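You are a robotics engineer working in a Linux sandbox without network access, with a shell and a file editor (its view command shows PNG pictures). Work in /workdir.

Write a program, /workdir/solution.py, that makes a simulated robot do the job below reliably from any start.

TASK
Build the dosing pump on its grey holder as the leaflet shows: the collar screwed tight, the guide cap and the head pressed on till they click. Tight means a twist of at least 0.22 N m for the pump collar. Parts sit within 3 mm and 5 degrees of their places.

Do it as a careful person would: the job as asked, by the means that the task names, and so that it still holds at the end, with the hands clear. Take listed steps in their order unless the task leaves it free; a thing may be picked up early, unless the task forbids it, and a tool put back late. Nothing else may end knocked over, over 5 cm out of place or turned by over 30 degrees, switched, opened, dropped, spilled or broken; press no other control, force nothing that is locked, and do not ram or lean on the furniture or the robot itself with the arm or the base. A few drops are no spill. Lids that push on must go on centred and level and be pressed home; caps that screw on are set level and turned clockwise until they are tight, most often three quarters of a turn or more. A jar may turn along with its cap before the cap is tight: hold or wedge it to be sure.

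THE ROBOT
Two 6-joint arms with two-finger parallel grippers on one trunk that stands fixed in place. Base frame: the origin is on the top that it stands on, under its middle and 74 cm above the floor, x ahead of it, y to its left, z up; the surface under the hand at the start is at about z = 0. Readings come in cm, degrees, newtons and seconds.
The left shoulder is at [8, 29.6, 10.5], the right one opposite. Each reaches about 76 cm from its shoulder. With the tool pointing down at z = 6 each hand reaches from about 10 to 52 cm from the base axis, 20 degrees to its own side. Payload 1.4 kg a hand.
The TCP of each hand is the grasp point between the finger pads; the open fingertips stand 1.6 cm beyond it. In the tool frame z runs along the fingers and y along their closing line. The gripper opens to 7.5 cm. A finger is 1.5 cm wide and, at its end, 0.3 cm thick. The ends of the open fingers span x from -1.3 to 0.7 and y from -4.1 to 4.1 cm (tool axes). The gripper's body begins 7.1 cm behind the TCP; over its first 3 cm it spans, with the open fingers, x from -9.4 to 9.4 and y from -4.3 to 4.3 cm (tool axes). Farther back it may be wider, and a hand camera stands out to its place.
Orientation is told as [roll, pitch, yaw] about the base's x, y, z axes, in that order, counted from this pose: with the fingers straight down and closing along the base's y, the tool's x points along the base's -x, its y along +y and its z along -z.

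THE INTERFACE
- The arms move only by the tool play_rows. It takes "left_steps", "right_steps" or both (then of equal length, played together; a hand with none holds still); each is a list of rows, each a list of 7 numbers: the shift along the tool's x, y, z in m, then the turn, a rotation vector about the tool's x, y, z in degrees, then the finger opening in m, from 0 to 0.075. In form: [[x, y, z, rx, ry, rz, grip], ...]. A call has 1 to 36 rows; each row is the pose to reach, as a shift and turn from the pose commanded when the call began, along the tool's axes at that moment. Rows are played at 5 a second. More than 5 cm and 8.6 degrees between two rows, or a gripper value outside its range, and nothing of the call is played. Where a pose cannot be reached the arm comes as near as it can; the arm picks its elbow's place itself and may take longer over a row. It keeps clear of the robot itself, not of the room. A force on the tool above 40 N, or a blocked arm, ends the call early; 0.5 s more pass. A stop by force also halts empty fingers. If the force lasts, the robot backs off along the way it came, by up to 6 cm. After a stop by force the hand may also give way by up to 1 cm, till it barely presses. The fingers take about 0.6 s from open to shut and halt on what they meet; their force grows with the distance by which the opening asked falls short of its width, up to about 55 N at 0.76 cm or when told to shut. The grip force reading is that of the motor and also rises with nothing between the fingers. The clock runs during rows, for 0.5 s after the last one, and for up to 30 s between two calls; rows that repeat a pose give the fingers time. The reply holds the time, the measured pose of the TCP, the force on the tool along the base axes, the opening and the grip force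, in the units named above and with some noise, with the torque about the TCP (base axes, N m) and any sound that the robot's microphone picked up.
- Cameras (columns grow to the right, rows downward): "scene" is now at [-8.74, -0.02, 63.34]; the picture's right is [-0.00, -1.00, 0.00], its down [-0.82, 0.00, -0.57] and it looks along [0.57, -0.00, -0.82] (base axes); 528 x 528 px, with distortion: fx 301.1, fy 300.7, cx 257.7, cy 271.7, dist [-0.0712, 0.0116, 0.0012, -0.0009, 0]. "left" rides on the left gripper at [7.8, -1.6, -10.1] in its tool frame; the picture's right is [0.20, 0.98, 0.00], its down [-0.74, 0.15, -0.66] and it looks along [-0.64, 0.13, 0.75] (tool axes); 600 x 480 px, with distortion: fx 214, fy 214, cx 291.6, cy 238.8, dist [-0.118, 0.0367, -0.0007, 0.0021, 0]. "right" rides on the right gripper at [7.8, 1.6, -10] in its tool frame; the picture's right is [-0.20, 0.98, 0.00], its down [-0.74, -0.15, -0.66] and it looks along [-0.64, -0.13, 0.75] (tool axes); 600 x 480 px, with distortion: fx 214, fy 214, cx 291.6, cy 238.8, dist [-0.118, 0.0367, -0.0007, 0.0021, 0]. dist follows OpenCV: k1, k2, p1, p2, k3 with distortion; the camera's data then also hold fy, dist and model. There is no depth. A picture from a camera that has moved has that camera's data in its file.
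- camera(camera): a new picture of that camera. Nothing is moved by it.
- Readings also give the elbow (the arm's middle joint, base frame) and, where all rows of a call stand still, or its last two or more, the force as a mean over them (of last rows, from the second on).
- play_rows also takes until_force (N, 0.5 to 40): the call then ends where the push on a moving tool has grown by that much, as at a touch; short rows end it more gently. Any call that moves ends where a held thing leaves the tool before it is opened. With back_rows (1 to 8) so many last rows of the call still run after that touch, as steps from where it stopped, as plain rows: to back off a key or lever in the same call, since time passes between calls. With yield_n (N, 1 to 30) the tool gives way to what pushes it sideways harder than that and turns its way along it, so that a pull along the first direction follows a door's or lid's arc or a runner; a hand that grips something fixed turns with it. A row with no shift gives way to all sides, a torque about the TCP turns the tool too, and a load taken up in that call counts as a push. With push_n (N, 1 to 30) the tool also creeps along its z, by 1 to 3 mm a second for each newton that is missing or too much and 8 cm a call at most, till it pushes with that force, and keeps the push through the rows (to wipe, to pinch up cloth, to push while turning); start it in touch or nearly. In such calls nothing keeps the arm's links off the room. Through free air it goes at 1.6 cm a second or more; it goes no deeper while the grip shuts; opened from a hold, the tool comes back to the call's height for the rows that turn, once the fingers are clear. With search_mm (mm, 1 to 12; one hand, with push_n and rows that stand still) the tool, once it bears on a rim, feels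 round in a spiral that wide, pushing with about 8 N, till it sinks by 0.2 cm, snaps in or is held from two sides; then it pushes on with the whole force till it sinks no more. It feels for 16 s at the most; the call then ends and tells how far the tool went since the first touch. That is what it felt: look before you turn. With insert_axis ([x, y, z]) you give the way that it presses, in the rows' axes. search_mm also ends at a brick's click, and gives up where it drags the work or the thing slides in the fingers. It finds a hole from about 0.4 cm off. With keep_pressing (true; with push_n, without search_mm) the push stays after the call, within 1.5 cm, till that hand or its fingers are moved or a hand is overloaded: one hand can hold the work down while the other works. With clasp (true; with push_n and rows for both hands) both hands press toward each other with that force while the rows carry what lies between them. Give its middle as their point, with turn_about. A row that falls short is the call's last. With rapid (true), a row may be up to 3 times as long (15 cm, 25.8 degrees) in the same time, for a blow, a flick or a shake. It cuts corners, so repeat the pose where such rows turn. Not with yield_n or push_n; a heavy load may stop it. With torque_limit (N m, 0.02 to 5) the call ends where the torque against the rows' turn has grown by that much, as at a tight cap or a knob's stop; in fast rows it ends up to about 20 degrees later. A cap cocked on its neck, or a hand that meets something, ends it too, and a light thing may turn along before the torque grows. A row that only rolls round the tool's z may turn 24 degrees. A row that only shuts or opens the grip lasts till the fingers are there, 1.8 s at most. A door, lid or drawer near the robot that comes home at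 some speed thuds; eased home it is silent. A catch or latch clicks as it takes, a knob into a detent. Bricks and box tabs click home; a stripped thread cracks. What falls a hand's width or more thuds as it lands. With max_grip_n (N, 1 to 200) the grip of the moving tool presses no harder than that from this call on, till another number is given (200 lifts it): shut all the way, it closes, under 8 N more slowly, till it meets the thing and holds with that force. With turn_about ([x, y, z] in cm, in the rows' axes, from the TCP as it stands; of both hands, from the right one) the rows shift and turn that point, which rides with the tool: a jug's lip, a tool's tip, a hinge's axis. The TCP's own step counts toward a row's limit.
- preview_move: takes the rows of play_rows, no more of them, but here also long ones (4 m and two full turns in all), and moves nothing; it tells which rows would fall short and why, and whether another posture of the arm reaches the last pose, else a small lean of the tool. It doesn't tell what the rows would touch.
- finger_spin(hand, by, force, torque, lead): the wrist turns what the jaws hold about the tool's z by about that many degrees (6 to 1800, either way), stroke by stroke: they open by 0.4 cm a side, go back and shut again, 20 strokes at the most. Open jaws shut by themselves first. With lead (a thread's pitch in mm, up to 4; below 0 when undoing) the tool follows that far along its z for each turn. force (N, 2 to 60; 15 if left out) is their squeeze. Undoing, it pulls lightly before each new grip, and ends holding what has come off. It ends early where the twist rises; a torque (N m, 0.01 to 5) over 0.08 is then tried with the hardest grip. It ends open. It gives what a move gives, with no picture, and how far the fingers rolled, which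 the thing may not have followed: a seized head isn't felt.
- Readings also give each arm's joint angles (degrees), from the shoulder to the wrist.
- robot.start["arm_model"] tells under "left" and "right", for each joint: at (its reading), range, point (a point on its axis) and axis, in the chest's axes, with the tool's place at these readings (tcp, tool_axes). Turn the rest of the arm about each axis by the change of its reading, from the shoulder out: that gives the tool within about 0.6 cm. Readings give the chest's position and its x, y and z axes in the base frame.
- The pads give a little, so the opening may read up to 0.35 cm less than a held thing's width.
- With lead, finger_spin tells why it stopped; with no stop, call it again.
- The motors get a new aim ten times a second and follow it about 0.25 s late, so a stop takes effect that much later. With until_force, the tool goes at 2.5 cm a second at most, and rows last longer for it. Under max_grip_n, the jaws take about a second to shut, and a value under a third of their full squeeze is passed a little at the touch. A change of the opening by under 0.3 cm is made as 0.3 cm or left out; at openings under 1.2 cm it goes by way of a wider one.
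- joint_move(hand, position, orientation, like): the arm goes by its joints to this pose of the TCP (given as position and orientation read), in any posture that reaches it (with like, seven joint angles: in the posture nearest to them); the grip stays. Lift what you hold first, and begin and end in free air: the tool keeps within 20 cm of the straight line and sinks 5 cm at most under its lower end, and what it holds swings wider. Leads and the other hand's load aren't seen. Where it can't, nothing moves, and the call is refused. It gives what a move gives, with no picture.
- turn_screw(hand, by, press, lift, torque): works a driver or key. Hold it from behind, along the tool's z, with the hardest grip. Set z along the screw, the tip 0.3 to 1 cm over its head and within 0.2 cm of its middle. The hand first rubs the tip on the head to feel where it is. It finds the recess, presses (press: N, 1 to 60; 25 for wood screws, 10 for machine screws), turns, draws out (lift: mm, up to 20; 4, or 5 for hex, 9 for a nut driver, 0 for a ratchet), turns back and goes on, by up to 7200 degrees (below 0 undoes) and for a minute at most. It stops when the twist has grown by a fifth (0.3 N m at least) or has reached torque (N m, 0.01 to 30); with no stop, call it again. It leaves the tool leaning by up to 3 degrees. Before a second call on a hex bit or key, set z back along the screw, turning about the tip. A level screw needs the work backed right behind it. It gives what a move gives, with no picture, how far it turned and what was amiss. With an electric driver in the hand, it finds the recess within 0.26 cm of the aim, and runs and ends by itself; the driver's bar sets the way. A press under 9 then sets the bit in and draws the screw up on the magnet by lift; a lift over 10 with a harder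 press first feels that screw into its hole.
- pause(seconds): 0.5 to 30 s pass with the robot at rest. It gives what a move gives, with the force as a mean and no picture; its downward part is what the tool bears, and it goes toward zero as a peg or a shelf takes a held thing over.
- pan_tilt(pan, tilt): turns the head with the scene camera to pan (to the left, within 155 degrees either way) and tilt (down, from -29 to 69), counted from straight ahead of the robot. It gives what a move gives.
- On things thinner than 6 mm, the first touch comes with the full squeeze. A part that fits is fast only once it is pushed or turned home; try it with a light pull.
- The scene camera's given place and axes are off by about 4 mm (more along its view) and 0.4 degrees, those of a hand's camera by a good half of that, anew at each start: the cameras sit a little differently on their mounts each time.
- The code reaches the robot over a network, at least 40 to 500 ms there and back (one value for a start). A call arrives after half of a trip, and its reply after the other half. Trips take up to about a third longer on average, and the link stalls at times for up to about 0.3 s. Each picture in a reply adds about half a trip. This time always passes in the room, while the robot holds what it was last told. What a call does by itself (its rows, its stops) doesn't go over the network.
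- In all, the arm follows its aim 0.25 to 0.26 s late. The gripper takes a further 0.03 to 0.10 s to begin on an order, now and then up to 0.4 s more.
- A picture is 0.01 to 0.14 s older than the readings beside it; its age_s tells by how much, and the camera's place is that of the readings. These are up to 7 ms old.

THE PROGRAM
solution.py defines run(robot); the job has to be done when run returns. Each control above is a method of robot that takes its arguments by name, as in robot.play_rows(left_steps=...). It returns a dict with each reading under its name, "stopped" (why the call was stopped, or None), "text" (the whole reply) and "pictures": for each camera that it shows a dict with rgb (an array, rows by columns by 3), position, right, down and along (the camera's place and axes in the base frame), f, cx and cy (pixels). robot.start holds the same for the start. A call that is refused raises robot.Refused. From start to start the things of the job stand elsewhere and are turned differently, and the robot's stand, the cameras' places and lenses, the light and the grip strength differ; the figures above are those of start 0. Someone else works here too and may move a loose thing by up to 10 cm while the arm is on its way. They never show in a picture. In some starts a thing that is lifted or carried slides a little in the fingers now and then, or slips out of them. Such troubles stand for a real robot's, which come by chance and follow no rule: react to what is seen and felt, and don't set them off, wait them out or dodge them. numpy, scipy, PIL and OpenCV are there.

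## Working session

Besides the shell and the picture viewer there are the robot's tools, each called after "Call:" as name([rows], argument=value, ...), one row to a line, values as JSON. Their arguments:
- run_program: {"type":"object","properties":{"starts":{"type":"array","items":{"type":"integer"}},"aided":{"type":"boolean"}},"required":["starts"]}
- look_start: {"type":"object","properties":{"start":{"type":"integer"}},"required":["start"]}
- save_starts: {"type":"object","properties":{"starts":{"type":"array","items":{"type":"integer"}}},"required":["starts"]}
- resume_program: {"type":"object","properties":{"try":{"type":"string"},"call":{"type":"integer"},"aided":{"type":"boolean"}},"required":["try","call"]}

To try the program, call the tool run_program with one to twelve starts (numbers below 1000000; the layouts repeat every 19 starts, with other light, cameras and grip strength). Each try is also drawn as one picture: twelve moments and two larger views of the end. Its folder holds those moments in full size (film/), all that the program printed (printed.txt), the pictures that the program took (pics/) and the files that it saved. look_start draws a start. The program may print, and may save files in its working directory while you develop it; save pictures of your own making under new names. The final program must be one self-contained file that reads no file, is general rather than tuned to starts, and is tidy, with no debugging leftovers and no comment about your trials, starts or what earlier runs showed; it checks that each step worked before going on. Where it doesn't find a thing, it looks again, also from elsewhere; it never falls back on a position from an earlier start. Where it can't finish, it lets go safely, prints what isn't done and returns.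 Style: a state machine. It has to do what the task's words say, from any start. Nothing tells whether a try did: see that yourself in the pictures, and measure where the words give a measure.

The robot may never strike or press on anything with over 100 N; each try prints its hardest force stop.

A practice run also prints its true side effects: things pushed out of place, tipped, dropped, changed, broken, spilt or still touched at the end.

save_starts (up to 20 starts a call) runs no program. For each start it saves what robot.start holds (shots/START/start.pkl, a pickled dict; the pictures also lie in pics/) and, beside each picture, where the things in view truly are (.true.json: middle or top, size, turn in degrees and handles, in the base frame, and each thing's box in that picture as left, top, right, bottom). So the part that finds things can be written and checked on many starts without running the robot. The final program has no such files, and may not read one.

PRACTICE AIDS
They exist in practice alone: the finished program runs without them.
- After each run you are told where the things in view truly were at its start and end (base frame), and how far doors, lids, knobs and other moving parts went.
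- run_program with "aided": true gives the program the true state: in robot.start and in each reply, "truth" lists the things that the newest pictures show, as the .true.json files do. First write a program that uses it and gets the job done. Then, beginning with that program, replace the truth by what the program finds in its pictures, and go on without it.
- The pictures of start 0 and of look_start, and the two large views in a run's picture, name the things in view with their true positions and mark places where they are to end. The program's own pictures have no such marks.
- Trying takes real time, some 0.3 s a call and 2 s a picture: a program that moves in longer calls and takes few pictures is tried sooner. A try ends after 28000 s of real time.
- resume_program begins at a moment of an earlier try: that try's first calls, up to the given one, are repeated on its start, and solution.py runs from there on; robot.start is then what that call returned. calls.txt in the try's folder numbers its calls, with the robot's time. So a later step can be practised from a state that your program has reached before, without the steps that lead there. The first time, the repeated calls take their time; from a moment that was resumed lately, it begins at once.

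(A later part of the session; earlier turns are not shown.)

```bash
cd /workdir; ls; wc -l src/*.py dev/*.py; cat src/a_geom.py src/b_parts.py
```

```text
dev
pics
runs
shots
solution.py
src
start0
view
   216 src/a_geom.py
    51 src/b_parts.py
   306 src/c_sight.py
   253 src/d_find.py
   260 src/e_arms.py
   179 src/f_bench.py
    83 src/g_plan.py
   504 src/h_job.py
    37 dev/arm.py
    72 dev/base.py
     2 dev/build.py
     7 dev/fs.py
    77 dev/harness.py
    17 dev/lag.py
    21 dev/lay.py
   104 dev/lib.py
    21 dev/rep.py
    12 dev/sheet.py
     5 dev/stub.py
     2 dev/sub.py
    25 dev/t1.py
    14 dev/t10.py
     7 dev/t11.py
     7 dev/t12.py
    28 dev/t13.py
    12 dev/t14.py
    32 dev/t15.py
    26 dev/t16.py
    14 dev/t17.py
    42 dev/t2.py
    22 dev/t3.py
    24 dev/t4.py
     6 dev/t5.py
    15 dev/t6.py
    16 dev/t7.py
    10 dev/t8.py
    12 dev/t9.py
  2541 total
"""Build the dosing pump on its holder with two soft arms, guided by the cameras.

Lengths are in cm and angles in degrees unless a name says otherwise.
"""
import heapq
import itertools
from typing import NamedTuple

import cv2
import numpy as np
from scipy import ndimage
from scipy.optimize import least_squares
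from scipy.spatial import ConvexHull, cKDTree
from scipy.spatial.transform import Rotation

# ---------------------------------------------------------------- geometry

UP = np.array([0.0, 0.0, 1.0])
TOOL_DOWN = np.diag([-1.0, 1.0, -1.0])


def turn(vector):
    """Rotation matrix of a rotation vector in radians."""
    return cv2.Rodrigues(np.asarray(vector, float))[0]


def turn_vector(matrix):
    return Rotation.from_matrix(matrix).as_rotvec()


def about_z(degrees):
    return turn(UP * np.radians(degrees))


def unit(v):
    return v / np.maximum(np.linalg.norm(v, axis=-1, keepdims=True), 1e-12)


def wrap(degrees):
    return (degrees + 180.0) % 360.0 - 180.0


def bearing(v):
    return np.degrees(np.arctan2(v[1], v[0]))


def squared_up(matrix):
    u, _, vt = np.linalg.svd(matrix)
    return u @ vt


def tool_axes(roll, pitch, yaw):
    return Rotation.from_euler("xyz", [roll, pitch, yaw], degrees=True).as_matrix() @ TOOL_DOWN


def leaning(heading, lean):
    """Tool axes with a level closing line and the fingers raised by lean towards heading."""
    return tool_axes(0.0, -lean, heading)


class Pose:
    def __init__(self, p=(0, 0, 0), R=None):
        self.p = np.array(p, float)
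        self.R = np.eye(3) if R is None else np.array(R, float)

    def __mul__(self, other):
        return Pose(self.R @ other.p + self.p, self.R @ other.R)

    def inverse(self):
        return Pose(-self.R.T @ self.p, self.R.T)

    def to_world(self, points):
        return np.asarray(points, float) @ self.R.T + self.p

    def to_local(self, points):
        return (np.asarray(points, float) - self.p) @ self.R

    def shifted(self, shift):
        return Pose(self.p + shift, self.R)

    def stepped(self, step):
        """Shifted by step[:3] and turned about its own origin by step[3:] (world axes, radians)."""
        return Pose(self.p + step[:3], turn(step[3:]) @ self.R)

    def step_to(self, other):
        return np.r_[other.p - self.p, turn_vector(other.R @ self.R.T)]

    @property
    def tilt(self):
        return np.degrees(np.arccos(np.clip(self.R[2, 2], -1, 1)))

    @property
    def yaw(self):
        return bearing(self.R[:, 0])


# ---------------------------------------------------------------- solids

class Lathe:
    """A solid of revolution, given by its outline as (radius, height) pairs."""

    def __init__(self, paint, outline, frame=None):
        self.paint, self.frame = paint, frame or Pose()
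        self.a = np.array(outline, float)
        self.b = np.roll(self.a, -1, axis=0)
        rise = self.b[:, 1] - self.a[:, 1]
        self.flat = np.abs(rise) < 1e-9
        self.slope = (self.b[:, 0] - self.a[:, 0]) / np.where(self.flat, 1.0, rise)
        self.base = self.a[:, 0] - self.slope * self.a[:, 1]
        self.real = self.a[:, 0] + self.b[:, 0] > 0

    def cast(self, eye, rays):
        """Distance along each ray to the solid, and the face that it meets."""
        dz = rays[:, 2:3]
        flat_sq = (rays[:, :2] ** 2).sum(1, keepdims=True)
        flat_dot = (rays[:, :2] @ eye[:2])[:, None]
        eye_sq = eye[:2] @ eye[:2]
        lo, hi = np.minimum(self.a, self.b), np.maximum(self.a, self.b)
        with np.errstate(all="ignore"):
            t = (self.a[:, 1] - eye[2]) / dz
            r = np.sqrt(eye_sq + 2 * t * flat_dot + t * t * flat_sq)
            best = np.where(self.flat & (r >= lo[:, 0]) & (r <= hi[:, 0]) & (t > 0), t, np.inf)
            r_eye = self.base + self.slope * eye[2]
            qa = flat_sq - (self.slope * dz) ** 2
            qb = flat_dot - r_eye * self.slope * dz
            root = np.sqrt(qb * qb - qa * (eye_sq - r_eye ** 2))
            for t in ((-qb - root) / qa, (-qb + root) / qa):
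                z = eye[2] + t * dz
                met = self.real & ~self.flat & (z >= lo[:, 1]) & (z <= hi[:, 1]) & (t > 0)
                best = np.where(met, np.minimum(t, best), best)
        return best.min(1), best.argmin(1)

    def edges(self, eye, spacing):
        """Points and tangents of its circles and of its contour as seen from eye."""
        points, tangents = [], []
        for r, z in self.a[self.a[:, 0] > 0]:
            angle = np.linspace(0, 2 * np.pi, max(12, int(2 * np.pi * r / spacing)), endpoint=False)
            c, s = np.cos(angle), np.sin(angle)
            points.append(np.c_[r * c, r * s, 0 * c + z])
            tangents.append(np.c_[-s, c, 0 * c])
        for i in np.flatnonzero(self.real & ~self.flat):
            cosine = (self.base[i] + self.slope[i] * eye[2]) / max(np.hypot(*eye[:2]), 1e-6)
            count = int(np.linalg.norm(self.b[i] - self.a[i]) / spacing + 0.5)
            if abs(cosine) >= 1 or count == 0:
                continue
            r, z = (self.a[i] + np.outer((np.arange(count) + 0.5) / count, self.b[i] - self.a[i])).T
            for angle in np.arctan2(eye[1], eye[0]) + np.arccos(cosine) * np.array([-1, 1]):
                c, s = np.cos(angle), np.sin(angle)
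                points.append(np.c_[r * c, r * s, z])
                tangents.append(np.tile(unit(np.array([self.slope[i] * c, self.slope[i] * s, 1])), (count, 1)))
        return np.vstack(points), np.vstack(tangents)


class Hull:
    """The convex solid around some corners."""

    def __init__(self, paint, corners):
        self.paint, self.frame = paint, Pose()
        self.corners = np.array(corners, float)
        hull = ConvexHull(self.corners)
        self.planes = np.unique(np.round(hull.equations, 9), axis=0)
        self.sides = [(np.intersect1d(hull.simplices[i], hull.simplices[j]), hull.equations[[i, j]])
                      for i, around in enumerate(hull.neighbors) for j in around if i < j]

    def cast(self, eye, rays):
        facing = rays @ self.planes[:, :3].T
        with np.errstate(all="ignore"):
            t = -(self.planes[:, :3] @ eye + self.planes[:, 3]) / facing
        enter, leave = np.where(facing < 0, t, -np.inf), np.where(facing > 0, t, np.inf).min(1)
        first = enter.max(1)
        return np.where((first < leave) & (first > 0), first, np.inf), enter.argmax(1)

    def edges(self, eye, spacing):
        points, tangents = [np.zeros((0, 3))], [np.zeros((0, 3))]
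        for ends, planes in self.sides:
            if np.prod(planes @ np.r_[eye, 1.0]) < 0:
                a, b = self.corners[ends]
                count = int(np.linalg.norm(b - a) / spacing + 0.7)
                points.append(a + np.outer((np.arange(count) + 0.5) / max(count, 1), b - a))
                tangents.append(np.tile(unit(b - a), (count, 1)))
        return np.vstack(points), np.vstack(tangents)


class Ball:
    def __init__(self, paint, radius):
        self.paint, self.radius, self.frame = paint, radius, Pose(UP * radius)

    def cast(self, eye, rays):
        along = -rays @ eye
        gap = self.radius ** 2 - (eye @ eye - along ** 2)
        t = along - np.sqrt(np.maximum(gap, 0))
        return np.where((gap > 0) & (t > 0), t, np.inf), np.zeros(len(rays), int)

    def edges(self, eye, spacing):
        e = unit(eye)
        u = unit(np.cross(e, [0.3, 0.5, 0.8]))
        v = np.cross(e, u)
        share = self.radius / np.linalg.norm(eye)
        angle = np.linspace(0, 2 * np.pi, 28, endpoint=False)[:, None]
        ring = u * np.cos(angle) + v * np.sin(angle)
        return self.radius * (e * share + ring * np.sqrt(1 - share ** 2)), np.cross(e, ring)


def rod(paint, start, end, radius):
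    start, end = np.array(start, float), np.array(end, float)
    length = np.linalg.norm(end - start)
    axes = Rotation.align_vectors([end - start], [UP])[0].as_matrix()
    return Lathe(paint, [(0, 0), (radius, 0), (radius, length), (0, length)], Pose(start, axes))


def ring(paint, inner, outer, low, high):
    return Lathe(paint, [(inner, low), (outer, low), (outer, high), (inner, high)])


def block(paint, low, high):
    return Hull(paint, list(itertools.product(*zip(low, high))))


# ---------------------------------------------------------------- the parts

RIM = 7.9
STEM = 7.58

SHAPES = {
    "holder": [
        block("wood", (-4.5, -5.0, 0.0), (4.5, 5.0, 1.06)),
        Lathe("grey", [(1.9, 1.1), (2.48, 1.1), (2.48, RIM - 0.08), (2.4, RIM), (2.0, RIM), (1.9, RIM - 0.12)]),
    ] + [rod("steel", (x, y, 1.1), (x, y, 1.16), 0.36) for x in (-3.5, 3.5) for y in (-4.0, 4.0)],
    "tray": [block("wood", (-6.2, -3.5, 0.0), (6.2, 3.5, 0.62)), rod("steel", (-3.35, 0, 0.62), (-3.35, 0, 0.8), 0.8)]
    + [rod("steel", (x, y, 0.62), (x, y, 0.68), 0.33) for x, y in ((-5.35, 2.65), (5.35, -2.65))],
    "bar": [block("wood", (1.55, -3.0, 0.62), (3.55, 3.0, 1.66))],
    "gasket": [Lathe("black", [(1.86, 0), (2.45, 0), (2.45, 0.38), (1.94, 0.38), (1.86, 0.3)])],
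    "barrel": [Lathe("white", [(0, 0), (1.65, 0), (1.8, 0.2), (1.8, 6.52), (2.45, 6.52), (2.45, 6.85), (1.76, 6.85),
                               (1.76, 8.36), (1.63, 8.36), (1.58, 8.2), (1.58, 1.0), (0, 1.0)])],
    "ball": [Ball("steel", 0.78)],
    "cage": [Lathe("red", [(0.46, 0), (1.4, 0), (1.48, 1.8), (0.46, 1.8)])],
    "spring": [Lathe("steel", [(0, 0), (1.25, 0), (1.25, 2.95), (0, 2.95)])],
    "piston": [
        Lathe("black", [(0, 0.22), (1.5, 0.22), (1.5, 1.0), (0, 1.0)]),
        rod("white", (0, 0, 1.0), (0, 0, 1.28), 1.45),
        rod("pale", (0, 0, 1.28), (0, 0, STEM), 0.65),
        rod("black", (0, 0, STEM), (0, 0, STEM + 0.005), 0.43),
    ],
    "collar": [Lathe("blue", [(2.6, 0), (2.84, 0), (2.84, 1.95), (2.72, 2.1), (1.87, 2.1), (1.87, 2.0), (2.6, 2.0)])],
    "cap": [Lathe("red", [(1.8, 0), (2.1, 0), (2.1, 1.06), (2.0, 1.17), (1.09, 1.17), (1.09, 1.98), (0.74, 1.98),
                          (0.74, 1.0), (1.8, 1.0)])],
    "head": [
        Lathe("blue", [(0, 0), (1.34, 0), (1.34, 1.78), (1.98, 1.78), (1.98, 2.57), (1.72, 2.9), (0, 2.9)]),
        rod("blue", (1.8, 0, 2.2), (6.1, 0, 2.2), 0.42),
        rod("blue", (6.05, 0, 2.25), (6.6, 0, 1.25), 0.38),
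    ],
}

# Cuts across a finger, in the tool frame: z, x of its far edge, x of its near edge, thickness.
FINGER = [(1.68, -0.25, 0.45, 0.16), (1.28, -0.6, 0.67, 0.26), (-1.12, -2.37, 0.68, 0.68), (-4.52, -5.1, 0.69, 2.1),
          (-6.22, -5.1, 0.68, 2.3)]


GRIPPER = block("hand", (-9.4, -4.3, -10.0), (0.7, 4.3, -6.0))


def finger_solids(opening):
    solids = []
    for side, cuts in itertools.product((-1, 1), (FINGER[:3], FINGER[2:])):
        solids.append(Hull("hand", [(x, side * (opening / 2 + y), z) for z, far, near, thickness in cuts
                                    for x in (far, near) for y in (0, thickness)]))
    return solids
```

```bash
cd /workdir; cat src/c_sight.py src/d_find.py
```

```text
# ---------------------------------------------------------------- pictures

PAINTS = ("wood", "grey", "black", "white", "pale", "steel", "red", "blue", "hand")
NOTHING = -1


def ramp(x, low, high):
    return np.clip((x - low) / (high - low), 0.0, 1.0)


def sample(image, uv):
    uv = np.asarray(uv, np.float32)
    flat = uv.reshape(-1, 2)
    width = 1024
    padded = np.resize(flat, (-(-len(flat) // width) * width, 2)).reshape(-1, width, 2)
    got = cv2.remap(image, padded, None, cv2.INTER_LINEAR, borderMode=cv2.BORDER_REPLICATE)
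    return got.reshape((-1,) + image.shape[2:])[:len(flat)].reshape(uv.shape[:-1] + image.shape[2:])


def paint_match(paint, colour):
    """How well colours (1, 1, 1 is the table's) fit a paint, from 0 to 1."""
    r, g, b = colour[..., 0], colour[..., 1], colour[..., 2]
    light = (r + g + b) / 3
    warm, rosy = (r - b) / (light + 0.05), (r - g) / (light + 0.05)
    if paint == "red":
        return ramp(rosy, 0.6, 1.1) * ramp((g - b) / (light + 0.05), 0.3, 0.15)
    if paint == "blue":
        return ramp(-warm, 0.35, 0.7)
    if paint == "wood":
        return ramp(warm, 0.25, 0.55) * ramp((g - b) / (light + 0.05), 0.06, 0.16)
    plain = ramp(np.abs(warm), 0.5, 0.25)
    if paint == "black":
        return ramp(light, 0.6, 0.35) * ramp(np.abs(r - b), 0.25, 0.12)
    if paint in ("grey", "hand"):
        return plain * ramp(light, 1.35, 1.1)
    if paint == "white":
        return plain * ramp(light, 0.5, 0.8)
    return ramp(np.ptp(colour, axis=-1) / (light + 0.05), 0.9, 0.45)


class View:
    """One picture with its lens, its colours scaled by the table's, and its camera's pose."""

    def __init__(self, picture, table_points):
        self.f = np.array([picture["f"], picture.get("fy", picture["f"])])
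        self.centre = np.array([picture["cx"], picture["cy"]])
        self.dist = np.array(picture.get("dist", np.zeros(5)), float)
        axes = np.column_stack([picture["right"], picture["down"], picture["along"]])
        self.stated = self.pose = Pose(picture["position"], squared_up(axes))
        rgb = cv2.GaussianBlur(np.asarray(picture["rgb"], np.float32), (0, 0), 0.6)
        self.size = np.array(rgb.shape[1::-1])
        self.hidden = np.zeros(rgb.shape[:2], np.float32)
        self.colour = rgb / self._table_colour(rgb, table_points)

    def _table_colour(self, rgb, table_points):
        uv = self.project(table_points)
        seen = sample(rgb, uv[self.shows(uv)]) if self.shows(uv).sum() > 30 else rgb[::8, ::8].reshape(-1, 3)
        light = seen.mean(1)
        plain = seen[(np.ptp(seen, axis=1) < 0.25 * light) & (light > 0.6 * np.percentile(light, 75))]
        return np.median(plain if len(plain) else seen, axis=0).astype(np.float32)

    def project(self, points):
        c = self.pose.to_local(points)
        x, y = np.moveaxis(c[..., :2] / np.maximum(c[..., 2:], 1e-3), -1, 0)
        r2 = np.minimum(x * x + y * y, 9.0)
        k1, k2, p1, p2, k3 = self.dist
        gain = 1 + r2 * (k1 + r2 * (k2 + r2 * k3))
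        u = x * gain + 2 * p1 * x * y + p2 * (r2 + 2 * x * x)
        v = y * gain + p1 * (r2 + 2 * y * y) + 2 * p2 * x * y
        return np.where(c[..., 2:] > 0.5, np.stack([u, v], -1) * self.f + self.centre, -1e4)

    def rays(self, uv):
        lens = np.array([[self.f[0], 0, self.centre[0]], [0, self.f[1], self.centre[1]], [0, 0, 1]])
        xy = cv2.undistortPointsIter(np.asarray(uv, float).reshape(-1, 1, 2), lens, self.dist, None, None,
                                     (cv2.TERM_CRITERIA_COUNT, 20, 0)).reshape(-1, 2)
        return unit(np.c_[xy, np.ones(len(xy))]) @ self.pose.R.T

    def shows(self, uv, margin=3):
        inside = ((uv >= margin) & (uv < self.size - 1 - margin)).all(-1)
        return inside & (sample(self.hidden, uv) < 0.5)


class Body:
    traced = True

    def __init__(self, name, pose, solids=None):
        self.name, self.pose, self.solids = name, pose, solids or SHAPES[name]

    @property
    def clouds(self):
        return [self.pose.to_world(surface_points([solid])) for solid in self.solids]


class Fingers(Body):
    """The fingers that ride with a hand camera; they only hide things."""

    name, traced = "fingers", False

    def __init__(self, view, mount, opening):
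        self.view, self.offset, self.solids = view, mount.inverse(), finger_solids(opening) + [GRIPPER]

    @property
    def pose(self):
        return self.view.pose * self.offset


def cast(bodies, eye, rays):
    """For each ray the distance, body index, paint index and face of what it meets first."""
    far = np.full(len(rays), np.inf)
    who, paint, face = (np.full(len(rays), NOTHING) for _ in range(3))
    for i, body in enumerate(bodies):
        for j, solid in enumerate(body.solids):
            frame = body.pose * solid.frame
            t, side = solid.cast(frame.to_local(eye), rays @ frame.R)
            nearer = t < far
            far[nearer], who[nearer], paint[nearer] = t[nearer], i, PAINTS.index(solid.paint)
            face[nearer] = 100 * j + side[nearer]
    return far, who, paint, face


class Outline:
    """The visible contour points of bodies in a view, with the paints on their two sides."""

    def __init__(self, view, bodies, spacing=3.0):
        eye = view.pose.p
        points, tangents, owner, solid_of = [], [], [], []
        for i, body in enumerate(bodies):
            for j, solid in enumerate(body.solids if body.traced else ()):
                frame = body.pose * solid.frame
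                step = spacing * np.linalg.norm(frame.p - eye) / view.f[0]
                p, t = solid.edges(frame.to_local(eye), step)
                points.append(frame.to_world(p))
                tangents.append(t @ frame.R.T)
                owner.append(np.full(len(p), i))
                solid_of.append(np.full(len(p), j))
        self.points, self.owner, self.solid = np.vstack(points), np.concatenate(owner), np.concatenate(solid_of)
        tangents = np.vstack(tangents)
        self.uv = view.project(self.points)
        along = unit(view.project(self.points + 0.01 * tangents) - self.uv)
        self.normal = np.c_[along[:, 1], -along[:, 0]]
        self.across = unit(np.cross(tangents, self.points - eye))
        flip = ((view.project(self.points + 0.01 * self.across) - self.uv) * self.normal).sum(1) < 0
        self.across[flip] *= -1
        self.keep(view.shows(self.uv))
        self._sort_sides(view, bodies)

    def keep(self, mask):
        for name, value in vars(self).items():
            setattr(self, name, value[mask])

    def of(self, owner):
        self.keep(self.owner == owner)
        return self

    def _sort_sides(self, view, bodies):
        """Drop hidden points and mere creases; turn the normals to point away from the owner."""
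        eye = view.pose.p
        reach = np.linalg.norm(self.points - eye, axis=1)

        def beside(pixels):
            return cast(bodies, eye, unit(self.points - eye + self.across * (pixels * reach / view.f[0])[:, None]))

        a, b = beside(-0.01), beside(0.01)
        gap_a, gap_b = np.minimum(a[0] - reach, 99), np.minimum(b[0] - reach, 99)
        own_a = (a[1] == self.owner) & (np.abs(gap_a) < 0.35)
        own_b = (b[1] == self.owner) & (np.abs(gap_b) < 0.35)
        swap = own_b & ~(own_a & (a[3] // 100 == self.solid))
        self.normal[swap] *= -1
        self.across[swap] *= -1
        self.inner, self.outer = np.where(swap, b[2], a[2]), np.where(swap, a[2], b[2])
        solid_inside = np.where(swap, b[3], a[3]) // 100
        gap_outside = np.where(swap, gap_a, gap_b)
        contour = (gap_outside > 0.6) | ((self.inner != self.outer) & (gap_outside > -0.35))
        clear = (beside(-1.5)[2] == self.inner) & (beside(1.5)[2] == self.outer)
        self.keep((own_a | own_b) & (solid_inside == self.solid) & contour & clear & (self.inner != PAINTS.index("pale")))

    def plausibility(self, inside, outside):
        """How well colours on the two sides of candidate edges (points by candidates) fit the paints."""
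        score = np.ones(inside.shape[:2], np.float32)
        brighter = inside.mean(-1) - outside.mean(-1)
        for inner, outer in set(zip(self.inner, self.outer)):
            rows = (self.inner == inner) & (self.outer == outer)
            paint, behind = PAINTS[inner], PAINTS[outer] if outer != NOTHING else None
            s = paint_match(paint, inside[rows])
            if behind is not None:
                s = s * paint_match(behind, outside[rows])
            if paint == behind:
                s = s * 0.6 * ramp(brighter[rows], 0.0, 0.05)
            elif paint in ("wood", "red", "blue"):
                s = s * (1 - paint_match(paint, outside[rows]))
            elif paint in ("black", "hand"):
                s = s * ramp(-brighter[rows], 0.0, 0.1)
            elif paint == "grey" and behind is None:
                s = s * 0.6 * ramp(-brighter[rows], 0.0, 0.1)
            elif paint == "white":
                s = s * (0.25 + 0.75 * ramp(brighter[rows], 0.0, 0.05))
            score[rows] = s
        return score

    def measure(self, view, span):
        """Offset along each normal to the likeliest edge within span pixels, and its weight."""
        offsets = np.arange(-span - 2.5, span + 2.6, 0.5)
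        line = self.uv[:, None] + offsets[:, None] * self.normal[:, None]
        side = self.normal[:, None, ::-1] * [1, -1]
        colour = sum(sample(view.colour, line + k * side) for k in (-1, 0, 1)) / 3
        slope = np.linalg.norm(colour[:, 5:-3] - colour[:, 3:-5], axis=-1)
        left, mid, right = slope[:, :-2], slope[:, 1:-1], slope[:, 2:]
        places = offsets[5:-5]
        score = self.plausibility(colour[:, 1:-9], colour[:, 9:-1]) * mid / (mid + 0.08)
        score *= (mid >= left) & (mid > right) & (mid > 0.025)
        score *= sample(view.hidden, line[:, 5:-5]) < 0.5
        best = (score * np.exp(-0.5 * (places / (span + 0.5)) ** 2)).argmax(1)
        rows = np.arange(len(best))
        l, m, r = left[rows, best], mid[rows, best], right[rows, best]
        return places[best] + 0.25 * (l - r) / np.minimum(l - 2 * m + r, -1e-6), score[rows, best]

    def best_shift(self, view, span):
        """The shift in the picture, up to span pixels, at which the whole outline fits best."""
        best = np.zeros(2)
        for reach, step in ((span, 2.0), (2.0, 1.0)) if len(self.uv) else ():
            ticks = np.arange(-reach, reach + 0.1, step)
            shifts = best + np.array(list(itertools.product(ticks, ticks)))
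            uv = self.uv[:, None] + shifts
            inside = sample(view.colour, uv - 2 * self.normal[:, None])
            outside = sample(view.colour, uv + 2 * self.normal[:, None])
            contrast = np.linalg.norm(inside - outside, axis=-1)
            score = (self.plausibility(inside, outside) * contrast / (contrast + 0.2)).mean(0)
            best = shifts[(score * (1 - 0.1 * (shifts ** 2).sum(1) / span ** 2)).argmax()]
        return best


class Prior:
    """A belief about a pose, alone or relative to another item's, with its spread in given axes.

    The spread of the shift is that of the pivot, a point in the item's own frame.
    """

    def __init__(self, item, pose, shift, twist, axes=None, parent=None, pivot=(0, 0, 0)):
        self.item, self.pose, self.parent, self.pivot = item, pose, parent, Pose(pivot)
        self.axes = np.eye(3) if axes is None else axes
        self.weights = 1 / np.r_[np.broadcast_to(shift, 3), np.radians(np.broadcast_to(twist, 3))]

    def rows(self, slot):
        base = self.parent.pose if self.parent else Pose()
        weigh = self.weights[:, None] * np.kron(np.eye(2), (base.R @ self.axes).T)
        jacobian, now = np.zeros((6, 6 * len(slot))), self.item.pose * self.pivot
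        for item, sign in ((self.item, 1), (self.parent, -1)):
            if item in slot:
                carry = np.eye(6)
                carry[:3, 3:] = np.cross(np.eye(3), now.p - item.pose.p).T
                jacobian[:, slot[item]] = sign * weigh @ carry
        return jacobian, weigh @ now.step_to(base * self.pose * self.pivot)


def fit(views, bodies, priors, spans=(6, 4, 2.5, 2), shifts=None):
    """Move the views and bodies that have priors until the outlines lie on the pictures' edges.

    shifts gives first guesses, as pixels for (view, body). Returns for each (view, body) the
    share of its outline that was found and how many points that outline has.
    """
    items = list(dict.fromkeys(prior.item for prior in priors))
    slot = {item: slice(6 * i, 6 * i + 6) for i, item in enumerate(items)}
    support = {}
    for span in ((0,) if shifts else ()) + tuple(spans):
        marks = []
        for view in views:
            o = Outline(view, bodies)
            if not len(o.uv):
                continue
            if span:
                offset, weight = o.measure(view, span)
            else:
                guess = np.array([shifts.get((view, bodies[i]), (np.nan, np.nan)) for i in o.owner])
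                offset, weight = np.nan_to_num((guess * o.normal).sum(1)), np.isfinite(guess[:, 0]) * 0.2
            local = np.zeros_like(o.points)
            for i, body in enumerate(bodies):
                local[o.owner == i] = body.pose.to_local(o.points[o.owner == i])
            marks.append((view, o, local, o.uv + offset[:, None] * o.normal, weight))
        for _ in range(4):
            blocks = [prior.rows(slot) for prior in priors]
            for view, o, local, goal, weight in marks:
                for i, body in enumerate(bodies):
                    mine = o.owner == i
                    if not mine.any():
                        support[view, body] = (0.0, 0)
                        continue
                    points = body.pose.to_world(local[mine])
                    uv = view.project(points)
                    miss = ((goal[mine] - uv) * o.normal[mine]).sum(1)
                    moved = view.project(points[:, None] + 1e-3 * np.eye(3)) - uv[:, None]
                    pull = (moved * o.normal[mine, None]).sum(-1) * 1e3
                    jacobian = np.zeros((len(points), 6 * len(items)))
                    for item, sign in ((body, 1), (view, -1)):
                        if item in slot:
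                            jacobian[:, slot[item]] = sign * np.c_[pull, np.cross(points - item.pose.p, pull)]
                    scale = 0.3 * span if span else 50.0
                    root = np.sqrt(weight[mine] / (1 + (miss / scale) ** 2)) / 0.8
                    blocks.append((jacobian * root[:, None], miss * root))
                    support[view, body] = (np.mean((np.abs(miss) < 1.0) & (weight[mine] > 0.12)), int(mine.sum()))
            jacobian, miss = np.vstack([b[0] for b in blocks]), np.concatenate([b[1] for b in blocks])
            step = np.linalg.solve(jacobian.T @ jacobian, jacobian.T @ miss)
            for item in items:
                item.pose = item.pose.stepped(step[slot[item]])
    return support


# ---------------------------------------------------------------- finding things

# A paint's colour on a wall and on a top, where the table's is 1, 1, 1.
LOOKS = np.array([{
    "wood": ((0.65, 0.42, 0.3), (1.05, 0.68, 0.42)), "grey": ((0.6, 0.62, 0.66), (0.8, 0.83, 0.88)),
    "black": ((0.3, 0.3, 0.3), (0.3, 0.3, 0.3)), "white": ((1.05, 1.05, 1.05), (1.42, 1.42, 1.42)),
    "pale": ((1.22, 1.22, 1.22), (1.4, 1.4, 1.4)), "steel": ((0.78, 0.78, 0.78), (0.95, 0.95, 0.95)),
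    "red": ((0.95, 0.22, 0.25), (1.3, 0.33, 0.37)), "blue": ((0.25, 0.55, 0.88), (0.45, 0.82, 1.27)),
    "hand": ((0.3, 0.3, 0.3), (0.3, 0.3, 0.3))}[paint] for paint in PAINTS])
COLOURED, PLAIN = ("collar", "cap", "head", "cage"), ("piston", "barrel", "gasket", "spring", "ball")
SURE, LIKELY = 0.72, 0.48
BENCH_LOW, BENCH_HIGH = np.array([2.0, -42.0]), np.array([58.0, 42.0])
SPOTS = np.stack(np.meshgrid(*map(np.arange, BENCH_LOW, BENCH_HIGH, (0.4, 0.4)), [0.0], indexing="ij"), -1)[:, :, 0]
LEAFLET = [Hull("white", [(x, y, z) for x, z in ((0, 0), (11.5, 27), (15, 0)) for y in (-21, 21)])]


def blur(image, pixels):
    return cv2.GaussianBlur(np.asarray(image, np.float32), (0, 0), pixels)


def surface_points(solids):
    return np.vstack([s.frame.to_world(s.edges(np.array([70.0, 50.0, 9.0]), 1.2)[0]) if not isinstance(s, Hull)
                      else s.corners for s in solids])


def silhouette(view, clouds, margin):
    """A mask of the convex outlines of some clouds of points, grown by margin pixels."""
    mask = np.zeros(view.size[::-1], np.uint8)
    for cloud in clouds:
        uv = view.project(cloud)
        uv = uv[uv[:, 0] > -9e3].astype(np.int32)
        if len(uv):
            cv2.fillConvexPoly(mask, cv2.convexHull(uv), 1)
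    return cv2.dilate(mask, cv2.getStructuringElement(cv2.MORPH_ELLIPSE, (2 * margin + 1,) * 2)) > 0


def on_table(view, uv, height=0.0):
    """The points at some height that pixels show; far off for those that look upwards."""
    rays = view.rays(uv)
    return view.pose.p + rays * ((height - view.pose.p[2]) / np.minimum(rays[:, 2], -1e-3))[:, None]


def within_bench(points, margin=0.0):
    return ((points[..., :2] > BENCH_LOW - margin) & (points[..., :2] < BENCH_HIGH + margin)).all(-1)


def find_leaflet(view):
    """The leaflet, by its foot: a long line beyond which the picture turns bright. None if there is none."""
    light = view.colour.mean(-1)

    def brightening(pose, across):
        x, y = np.meshgrid([0.7, -0.6, -1.2, -1.8], across)
        seen = sample(light, view.project(pose.to_world(np.stack([x, y, 0 * x], -1))))
        return seen[:, 0] - seen[:, 1:].max(1)

    lines = [Pose((x, 0, 0), about_z(yaw)) for x in np.arange(40, 64, 0.4) for yaw in range(-12, 13)]
    steps = [np.percentile(brightening(line, np.arange(-18, 18.1, 1.0)), 30) for line in lines]
    line, step = lines[np.argmax(steps)], max(steps)
    if step < 0.03:
        return None
    across = np.arange(-40, 40.1, 0.5)
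    middle = across[np.convolve(ramp(brightening(line, across), 0, step) - 0.5, np.ones(85), "same").argmax()]
    return Body("leaflet", line * Pose((-0.8, middle, 0)), LEAFLET)


def features(ratio, steel=0.0):
    """How a picture, scaled by its ground, departs from it: in colour and in fine ripple."""
    light = ratio.mean(-1)
    ripple = blur(np.abs(light - blur(light, 1.5)), 1.2) + steel
    return np.dstack([blur(ratio, 0.7) - 1, 7 * np.maximum(ripple - 0.012, 0)]).astype(np.float32)


class Template:
    """A shape drawn into a small box of a view."""

    def __init__(self, view, body, low, high):
        grid = np.stack(np.meshgrid(*map(np.arange, low, high)), -1)
        rays = view.rays(grid)
        far, _, self.paint, _ = (a.reshape(grid.shape[:2]) for a in cast([body], view.pose.p, rays))
        points = rays.reshape(grid.shape[:2] + (3,)) * np.minimum(far, 1e3)[..., None]
        down, right = (np.diff(points, axis=axis, prepend=0, append=0) for axis in (0, 1))
        steps = [np.where(np.linalg.norm(a, axis=-1, keepdims=True) < np.linalg.norm(b, axis=-1, keepdims=True), a, b)
                 for a, b in ((down[:-1], down[1:]), (right[:, :-1], right[:, 1:]))]
        top = np.abs(unit(np.cross(*steps))[..., 2:])
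        self.colour = LOOKS[self.paint, 0] * (1 - top) + LOOKS[self.paint, 1] * top
        self.window = cv2.dilate((self.paint != NOTHING).astype(np.float32), np.ones((3, 3)), iterations=4)

    def features(self, ground):
        ratio = np.where(self.paint[..., None] == NOTHING, 1.0, self.colour / ground)
        return features(blur(ratio, 0.8), 0.06 * blur(self.paint == PAINTS.index("steel"), 1.0))


class Sighting(NamedTuple):
    score: float
    body: Body


class Foreground:
    """What a view shows in front of the table, the boards and the leaflet, where no clouds of points hide it."""

    PAD = 200

    def __init__(self, view, clouds, boards, sheets):
        self.view, colour = view, view.colour
        self.open = ~silhouette(view, clouds, 3)
        coarse = np.stack(np.meshgrid(*[np.arange(1.5, size, 4) for size in view.size]), -1)
        near = within_bench(on_table(view, coarse), 12.0).reshape(coarse.shape[:2])
        self.open &= cv2.resize(near.astype(np.uint8), tuple(view.size), interpolation=cv2.INTER_NEAREST) > 0
        light = colour.mean(-1)
        plain = (np.ptp(colour, axis=-1) < 0.25 * light) & (light > 0.5)
        self.bare = ~silhouette(view, boards + sheets, 3)
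        inner = np.ones((7, 7), bool)
        board = ndimage.binary_erosion(silhouette(view, boards, 0), inner[2:, 2:])
        sheet = ndimage.binary_erosion(silhouette(view, sheets, 0), inner)
        sheet &= ndimage.binary_erosion(plain & (light > 0.75), inner[4:, 4:])
        self.grounds, self.features = [], np.zeros(colour.shape[:2] + (4,), np.float32)
        for area, typical in ((self.bare, plain), (board, paint_match("wood", colour) > 0.5), (sheet, plain)):
            usual = area & typical & self.open
            if usual.sum() > 100:
                self.features[area] = features(self._over_ground(usual))[area]
                self.grounds.append((area, np.median(colour[usual], axis=0)))

    def _over_ground(self, usual):
        """The picture divided by the smooth colour of some of its pixels, odd ones left out."""
        colour, weight = self.view.colour, usual
        mean = np.r_[np.median(colour[usual], axis=0), 1.0].astype(np.float32)
        for tolerance in (0.2, 0.1, 0.1):
            small = cv2.resize(np.dstack([colour, np.ones_like(usual)]) * weight[..., None], None, fx=0.25, fy=0.25,
                               interpolation=cv2.INTER_AREA)
            small = cv2.resize(blur(small, 2.5) + 0.02 * blur(small, 8.0) + 1e-4 * mean, tuple(self.view.size))
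            ratio = colour / small[..., :3] * small[..., 3:]
            weight = usual & (np.abs(ratio.mean(-1) - 1) < tolerance)
        return ratio

    def close(self, body):
        """Leave out a body that has been recognised."""
        self.open &= ~silhouette(self.view, body.clouds, 1)

    def tiles(self, paint, size):
        """Middles of the squares of the picture in which something of a paint may be."""
        colour = self.view.colour
        fitting = paint_match(paint, colour) > 0.7 if paint in ("red", "blue", "wood") else np.ptp(colour, axis=-1) < 0.3
        rows, columns = np.nonzero(fitting & self.open & (np.linalg.norm(self.features, axis=-1) > 0.17))
        squares, counts = np.unique(np.c_[columns, rows] // size, axis=0, return_counts=True)
        return squares[counts > 5] * size + size // 2

    def _padded(self, image):
        return cv2.copyMakeBorder(image, *[self.PAD] * 4, cv2.BORDER_CONSTANT)

    def _box(self, corner, shape):
        return tuple(slice(first + self.PAD, first + self.PAD + size) for first, size in zip(corner[::-1], shape))

    def _scores(self, template, corner, span, layers):
        """How well the template fits, from 0 to 1, at each shift up to span pixels."""
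        box = self._box(corner - span, np.add(template.window.shape, 2 * span))
        sums = np.zeros((4, 2 * span + 1, 2 * span + 1))
        for weight, seen, ground in layers:
            if weight[box].any():
                expected = template.features(ground)
                sums += [cv2.matchTemplate(image, kernel, cv2.TM_CCORR) for image, kernel in (
                    (seen[box], expected), ((seen[box] ** 2).sum(-1), template.window),
                    (weight[box], (expected ** 2).sum(-1)), (weight[box], np.float32(template.paint != NOTHING)))]
        shared, there, wanted, shown = np.maximum(sums, 1e-3)
        likeness = shared / np.sqrt((there + 0.002 * template.window.sum()) * wanted)
        return likeness * ramp(shared / wanted, 0.1, 0.5) * ramp(shown / (template.paint != NOTHING).sum(), 0.15, 0.75) ** 0.5

    def likeness(self, name, stance, spots, span=22):
        """How much the picture looks like a shape with its middle over each spot, and how much of that it shows."""
        view, layers = self.view, []
        for area, ground in self.grounds:
            weight = np.float32(area & self.open)
            layers.append([self._padded(weight), self._padded(self.features * weight[..., None]), ground])
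        points = stance.to_world(surface_points(SHAPES[name]))
        lift, scores = UP * (points[:, 2].max() / 2), self._padded(np.zeros(self.open.shape, np.float32))
        for pixel in self.tiles(SHAPES[name][0].paint, 2 * span):
            spot = on_table(view, pixel, lift[2])[0] - lift
            uv = view.project(points + spot)
            low, high = np.floor(uv.min(0)).astype(int) - 4, np.ceil(uv.max(0)).astype(int) + 5
            if within_bench(spot, 12.0) and (high - low).max() < 170:
                template = Template(view, Body(name, stance.shifted(spot)), low, high)
                scores[self._box(pixel - span, (2 * span + 1,) * 2)] = self._scores(template, low, span, layers)
        uv = view.project(spots + lift)
        shown = sample(blur(self.open, 2.0), uv) * view.shows(uv)
        return sample(scores, uv + self.PAD) * shown, shown

    def contours(self, name, spots):
        """The same by edges alone, for an upright round shape whose colour says little."""
        view, body = self.view, Body(name, Pose())
        dy, dx = np.gradient(blur(np.log(view.colour.mean(-1) + 0.02), 0.6))
        grain = blur(np.dstack([dy * dy - dx * dx, -2 * dx * dy]) / (dx * dx + dy * dy + 0.008 ** 2)[..., None], 0.8)
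        grain = np.float32(np.dstack([grain, np.ones_like(dx)]) * self.open[..., None])
        away = (spots - view.pose.p) * [1, 1, 0]
        bands = np.round(4 * np.log(np.maximum(np.linalg.norm(away, axis=-1), 5))) * view.shows(view.project(spots + 5 * UP))
        score, shown = np.zeros((2,) + bands.shape)
        for band in np.unique(bands[bands > 0]):
            eye, here = np.array([-np.exp(band / 4), 0, view.pose.p[2]]), bands == band
            points, tangents = map(np.vstack, zip(*[solid.edges(eye, 0.9) for solid in body.solids]))
            aside = 0.03 * unit(np.cross(tangents, points - eye))
            depths = [cast([body], eye, unit(points + side - eye))[0] for side in (aside, -aside)]
            near, far = np.sort(depths, axis=0) - np.linalg.norm(points - eye, axis=1)
            rim, ahead = (np.abs(near) < 0.4) & (far > 1), unit(away[here])
            axes = np.stack([ahead, np.cross(UP, ahead), 0 * ahead + UP], 1)
            points = spots[here, None] + points[rim] @ axes
            uv = view.project(points)
            u, v = np.moveaxis(unit(view.project(points + 0.05 * tangents[rim] @ axes) - uv), -1, 0)
            seen = sample(grain, uv) * view.shows(uv)[..., None]
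            score[here] = 1.35 * (seen[..., 0] * (u * u - v * v) + seen[..., 1] * 2 * u * v).mean(1)
            shown[here] = seen[..., 2].mean(1)
        return score, shown

    def close_strangers(self):
        """Leave out the coloured things that are left, and tell their centres, radii and heights."""
        view, things = self.view, []
        colour, eye = view.colour, view.pose.p
        vivid = self.open & self.bare & (np.ptp(colour, axis=-1) > 0.6 * colour.mean(-1) + 0.1)
        self.open &= ~ndimage.binary_dilation(vivid, iterations=4)
        for hue in range(3):
            labels, count = ndimage.label(ndimage.binary_closing(vivid & (colour.argmax(-1) == hue), iterations=2))
            for label in np.flatnonzero(np.bincount(labels.ravel())[1:] > 20) + 1:
                spots = on_table(view, np.argwhere(labels == label)[:, ::-1]) - eye
                ranges, angles = np.hypot(*spots.T[:2]), np.arctan2(spots[:, 1], spots[:, 0])
                radius = np.ptp(angles) * ranges.min() / 2 + 0.2
                centre = eye + about_z(np.degrees(angles.min() + angles.max()) / 2)[:, 0] * (ranges.min() + radius)
                height = eye[2] * (1 - (ranges.min() + radius) / ranges.max())
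                if radius < 6 and within_bench(centre, 4.0):
                    things.append((centre, radius + 0.6, 1.3 * height + 1.0))
        return things


def radius_of(name):
    return np.linalg.norm(surface_points(SHAPES[name][:1])[:, :2], axis=1).max()


def stances(name):
    """The ways in which a shape may stand, as poses with its middle over the origin."""
    return [Pose((0, 0, 0), about_z(yaw)) for yaw in range(0, 360, 15 if name == "head" else 360)]


def locate(grounds, name, spots, free):
    """The free spot at which the views agree best that a shape is."""
    best = Sighting(0.0, None)
    for stance in stances(name):
        by_edges = name == "barrel"
        scores, shown = np.swapaxes([ground.contours(name, spots) if by_edges else ground.likeness(name, stance, spots)
                                     for ground in grounds], 0, 1)
        nearby, shown = ndimage.maximum_filter([scores, shown], (1, 1, 3, 3)).sum(1)
        merit = (0.9 * nearby + 0.1 * scores.sum(0)) / np.maximum(shown, min(len(grounds), 2)) * free
        at = np.unravel_index(merit.argmax(), merit.shape)
        if merit[at] > best.score:
            best = Sighting(merit[at], Body(name, stance.shifted(spots[at])))
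    return best
```

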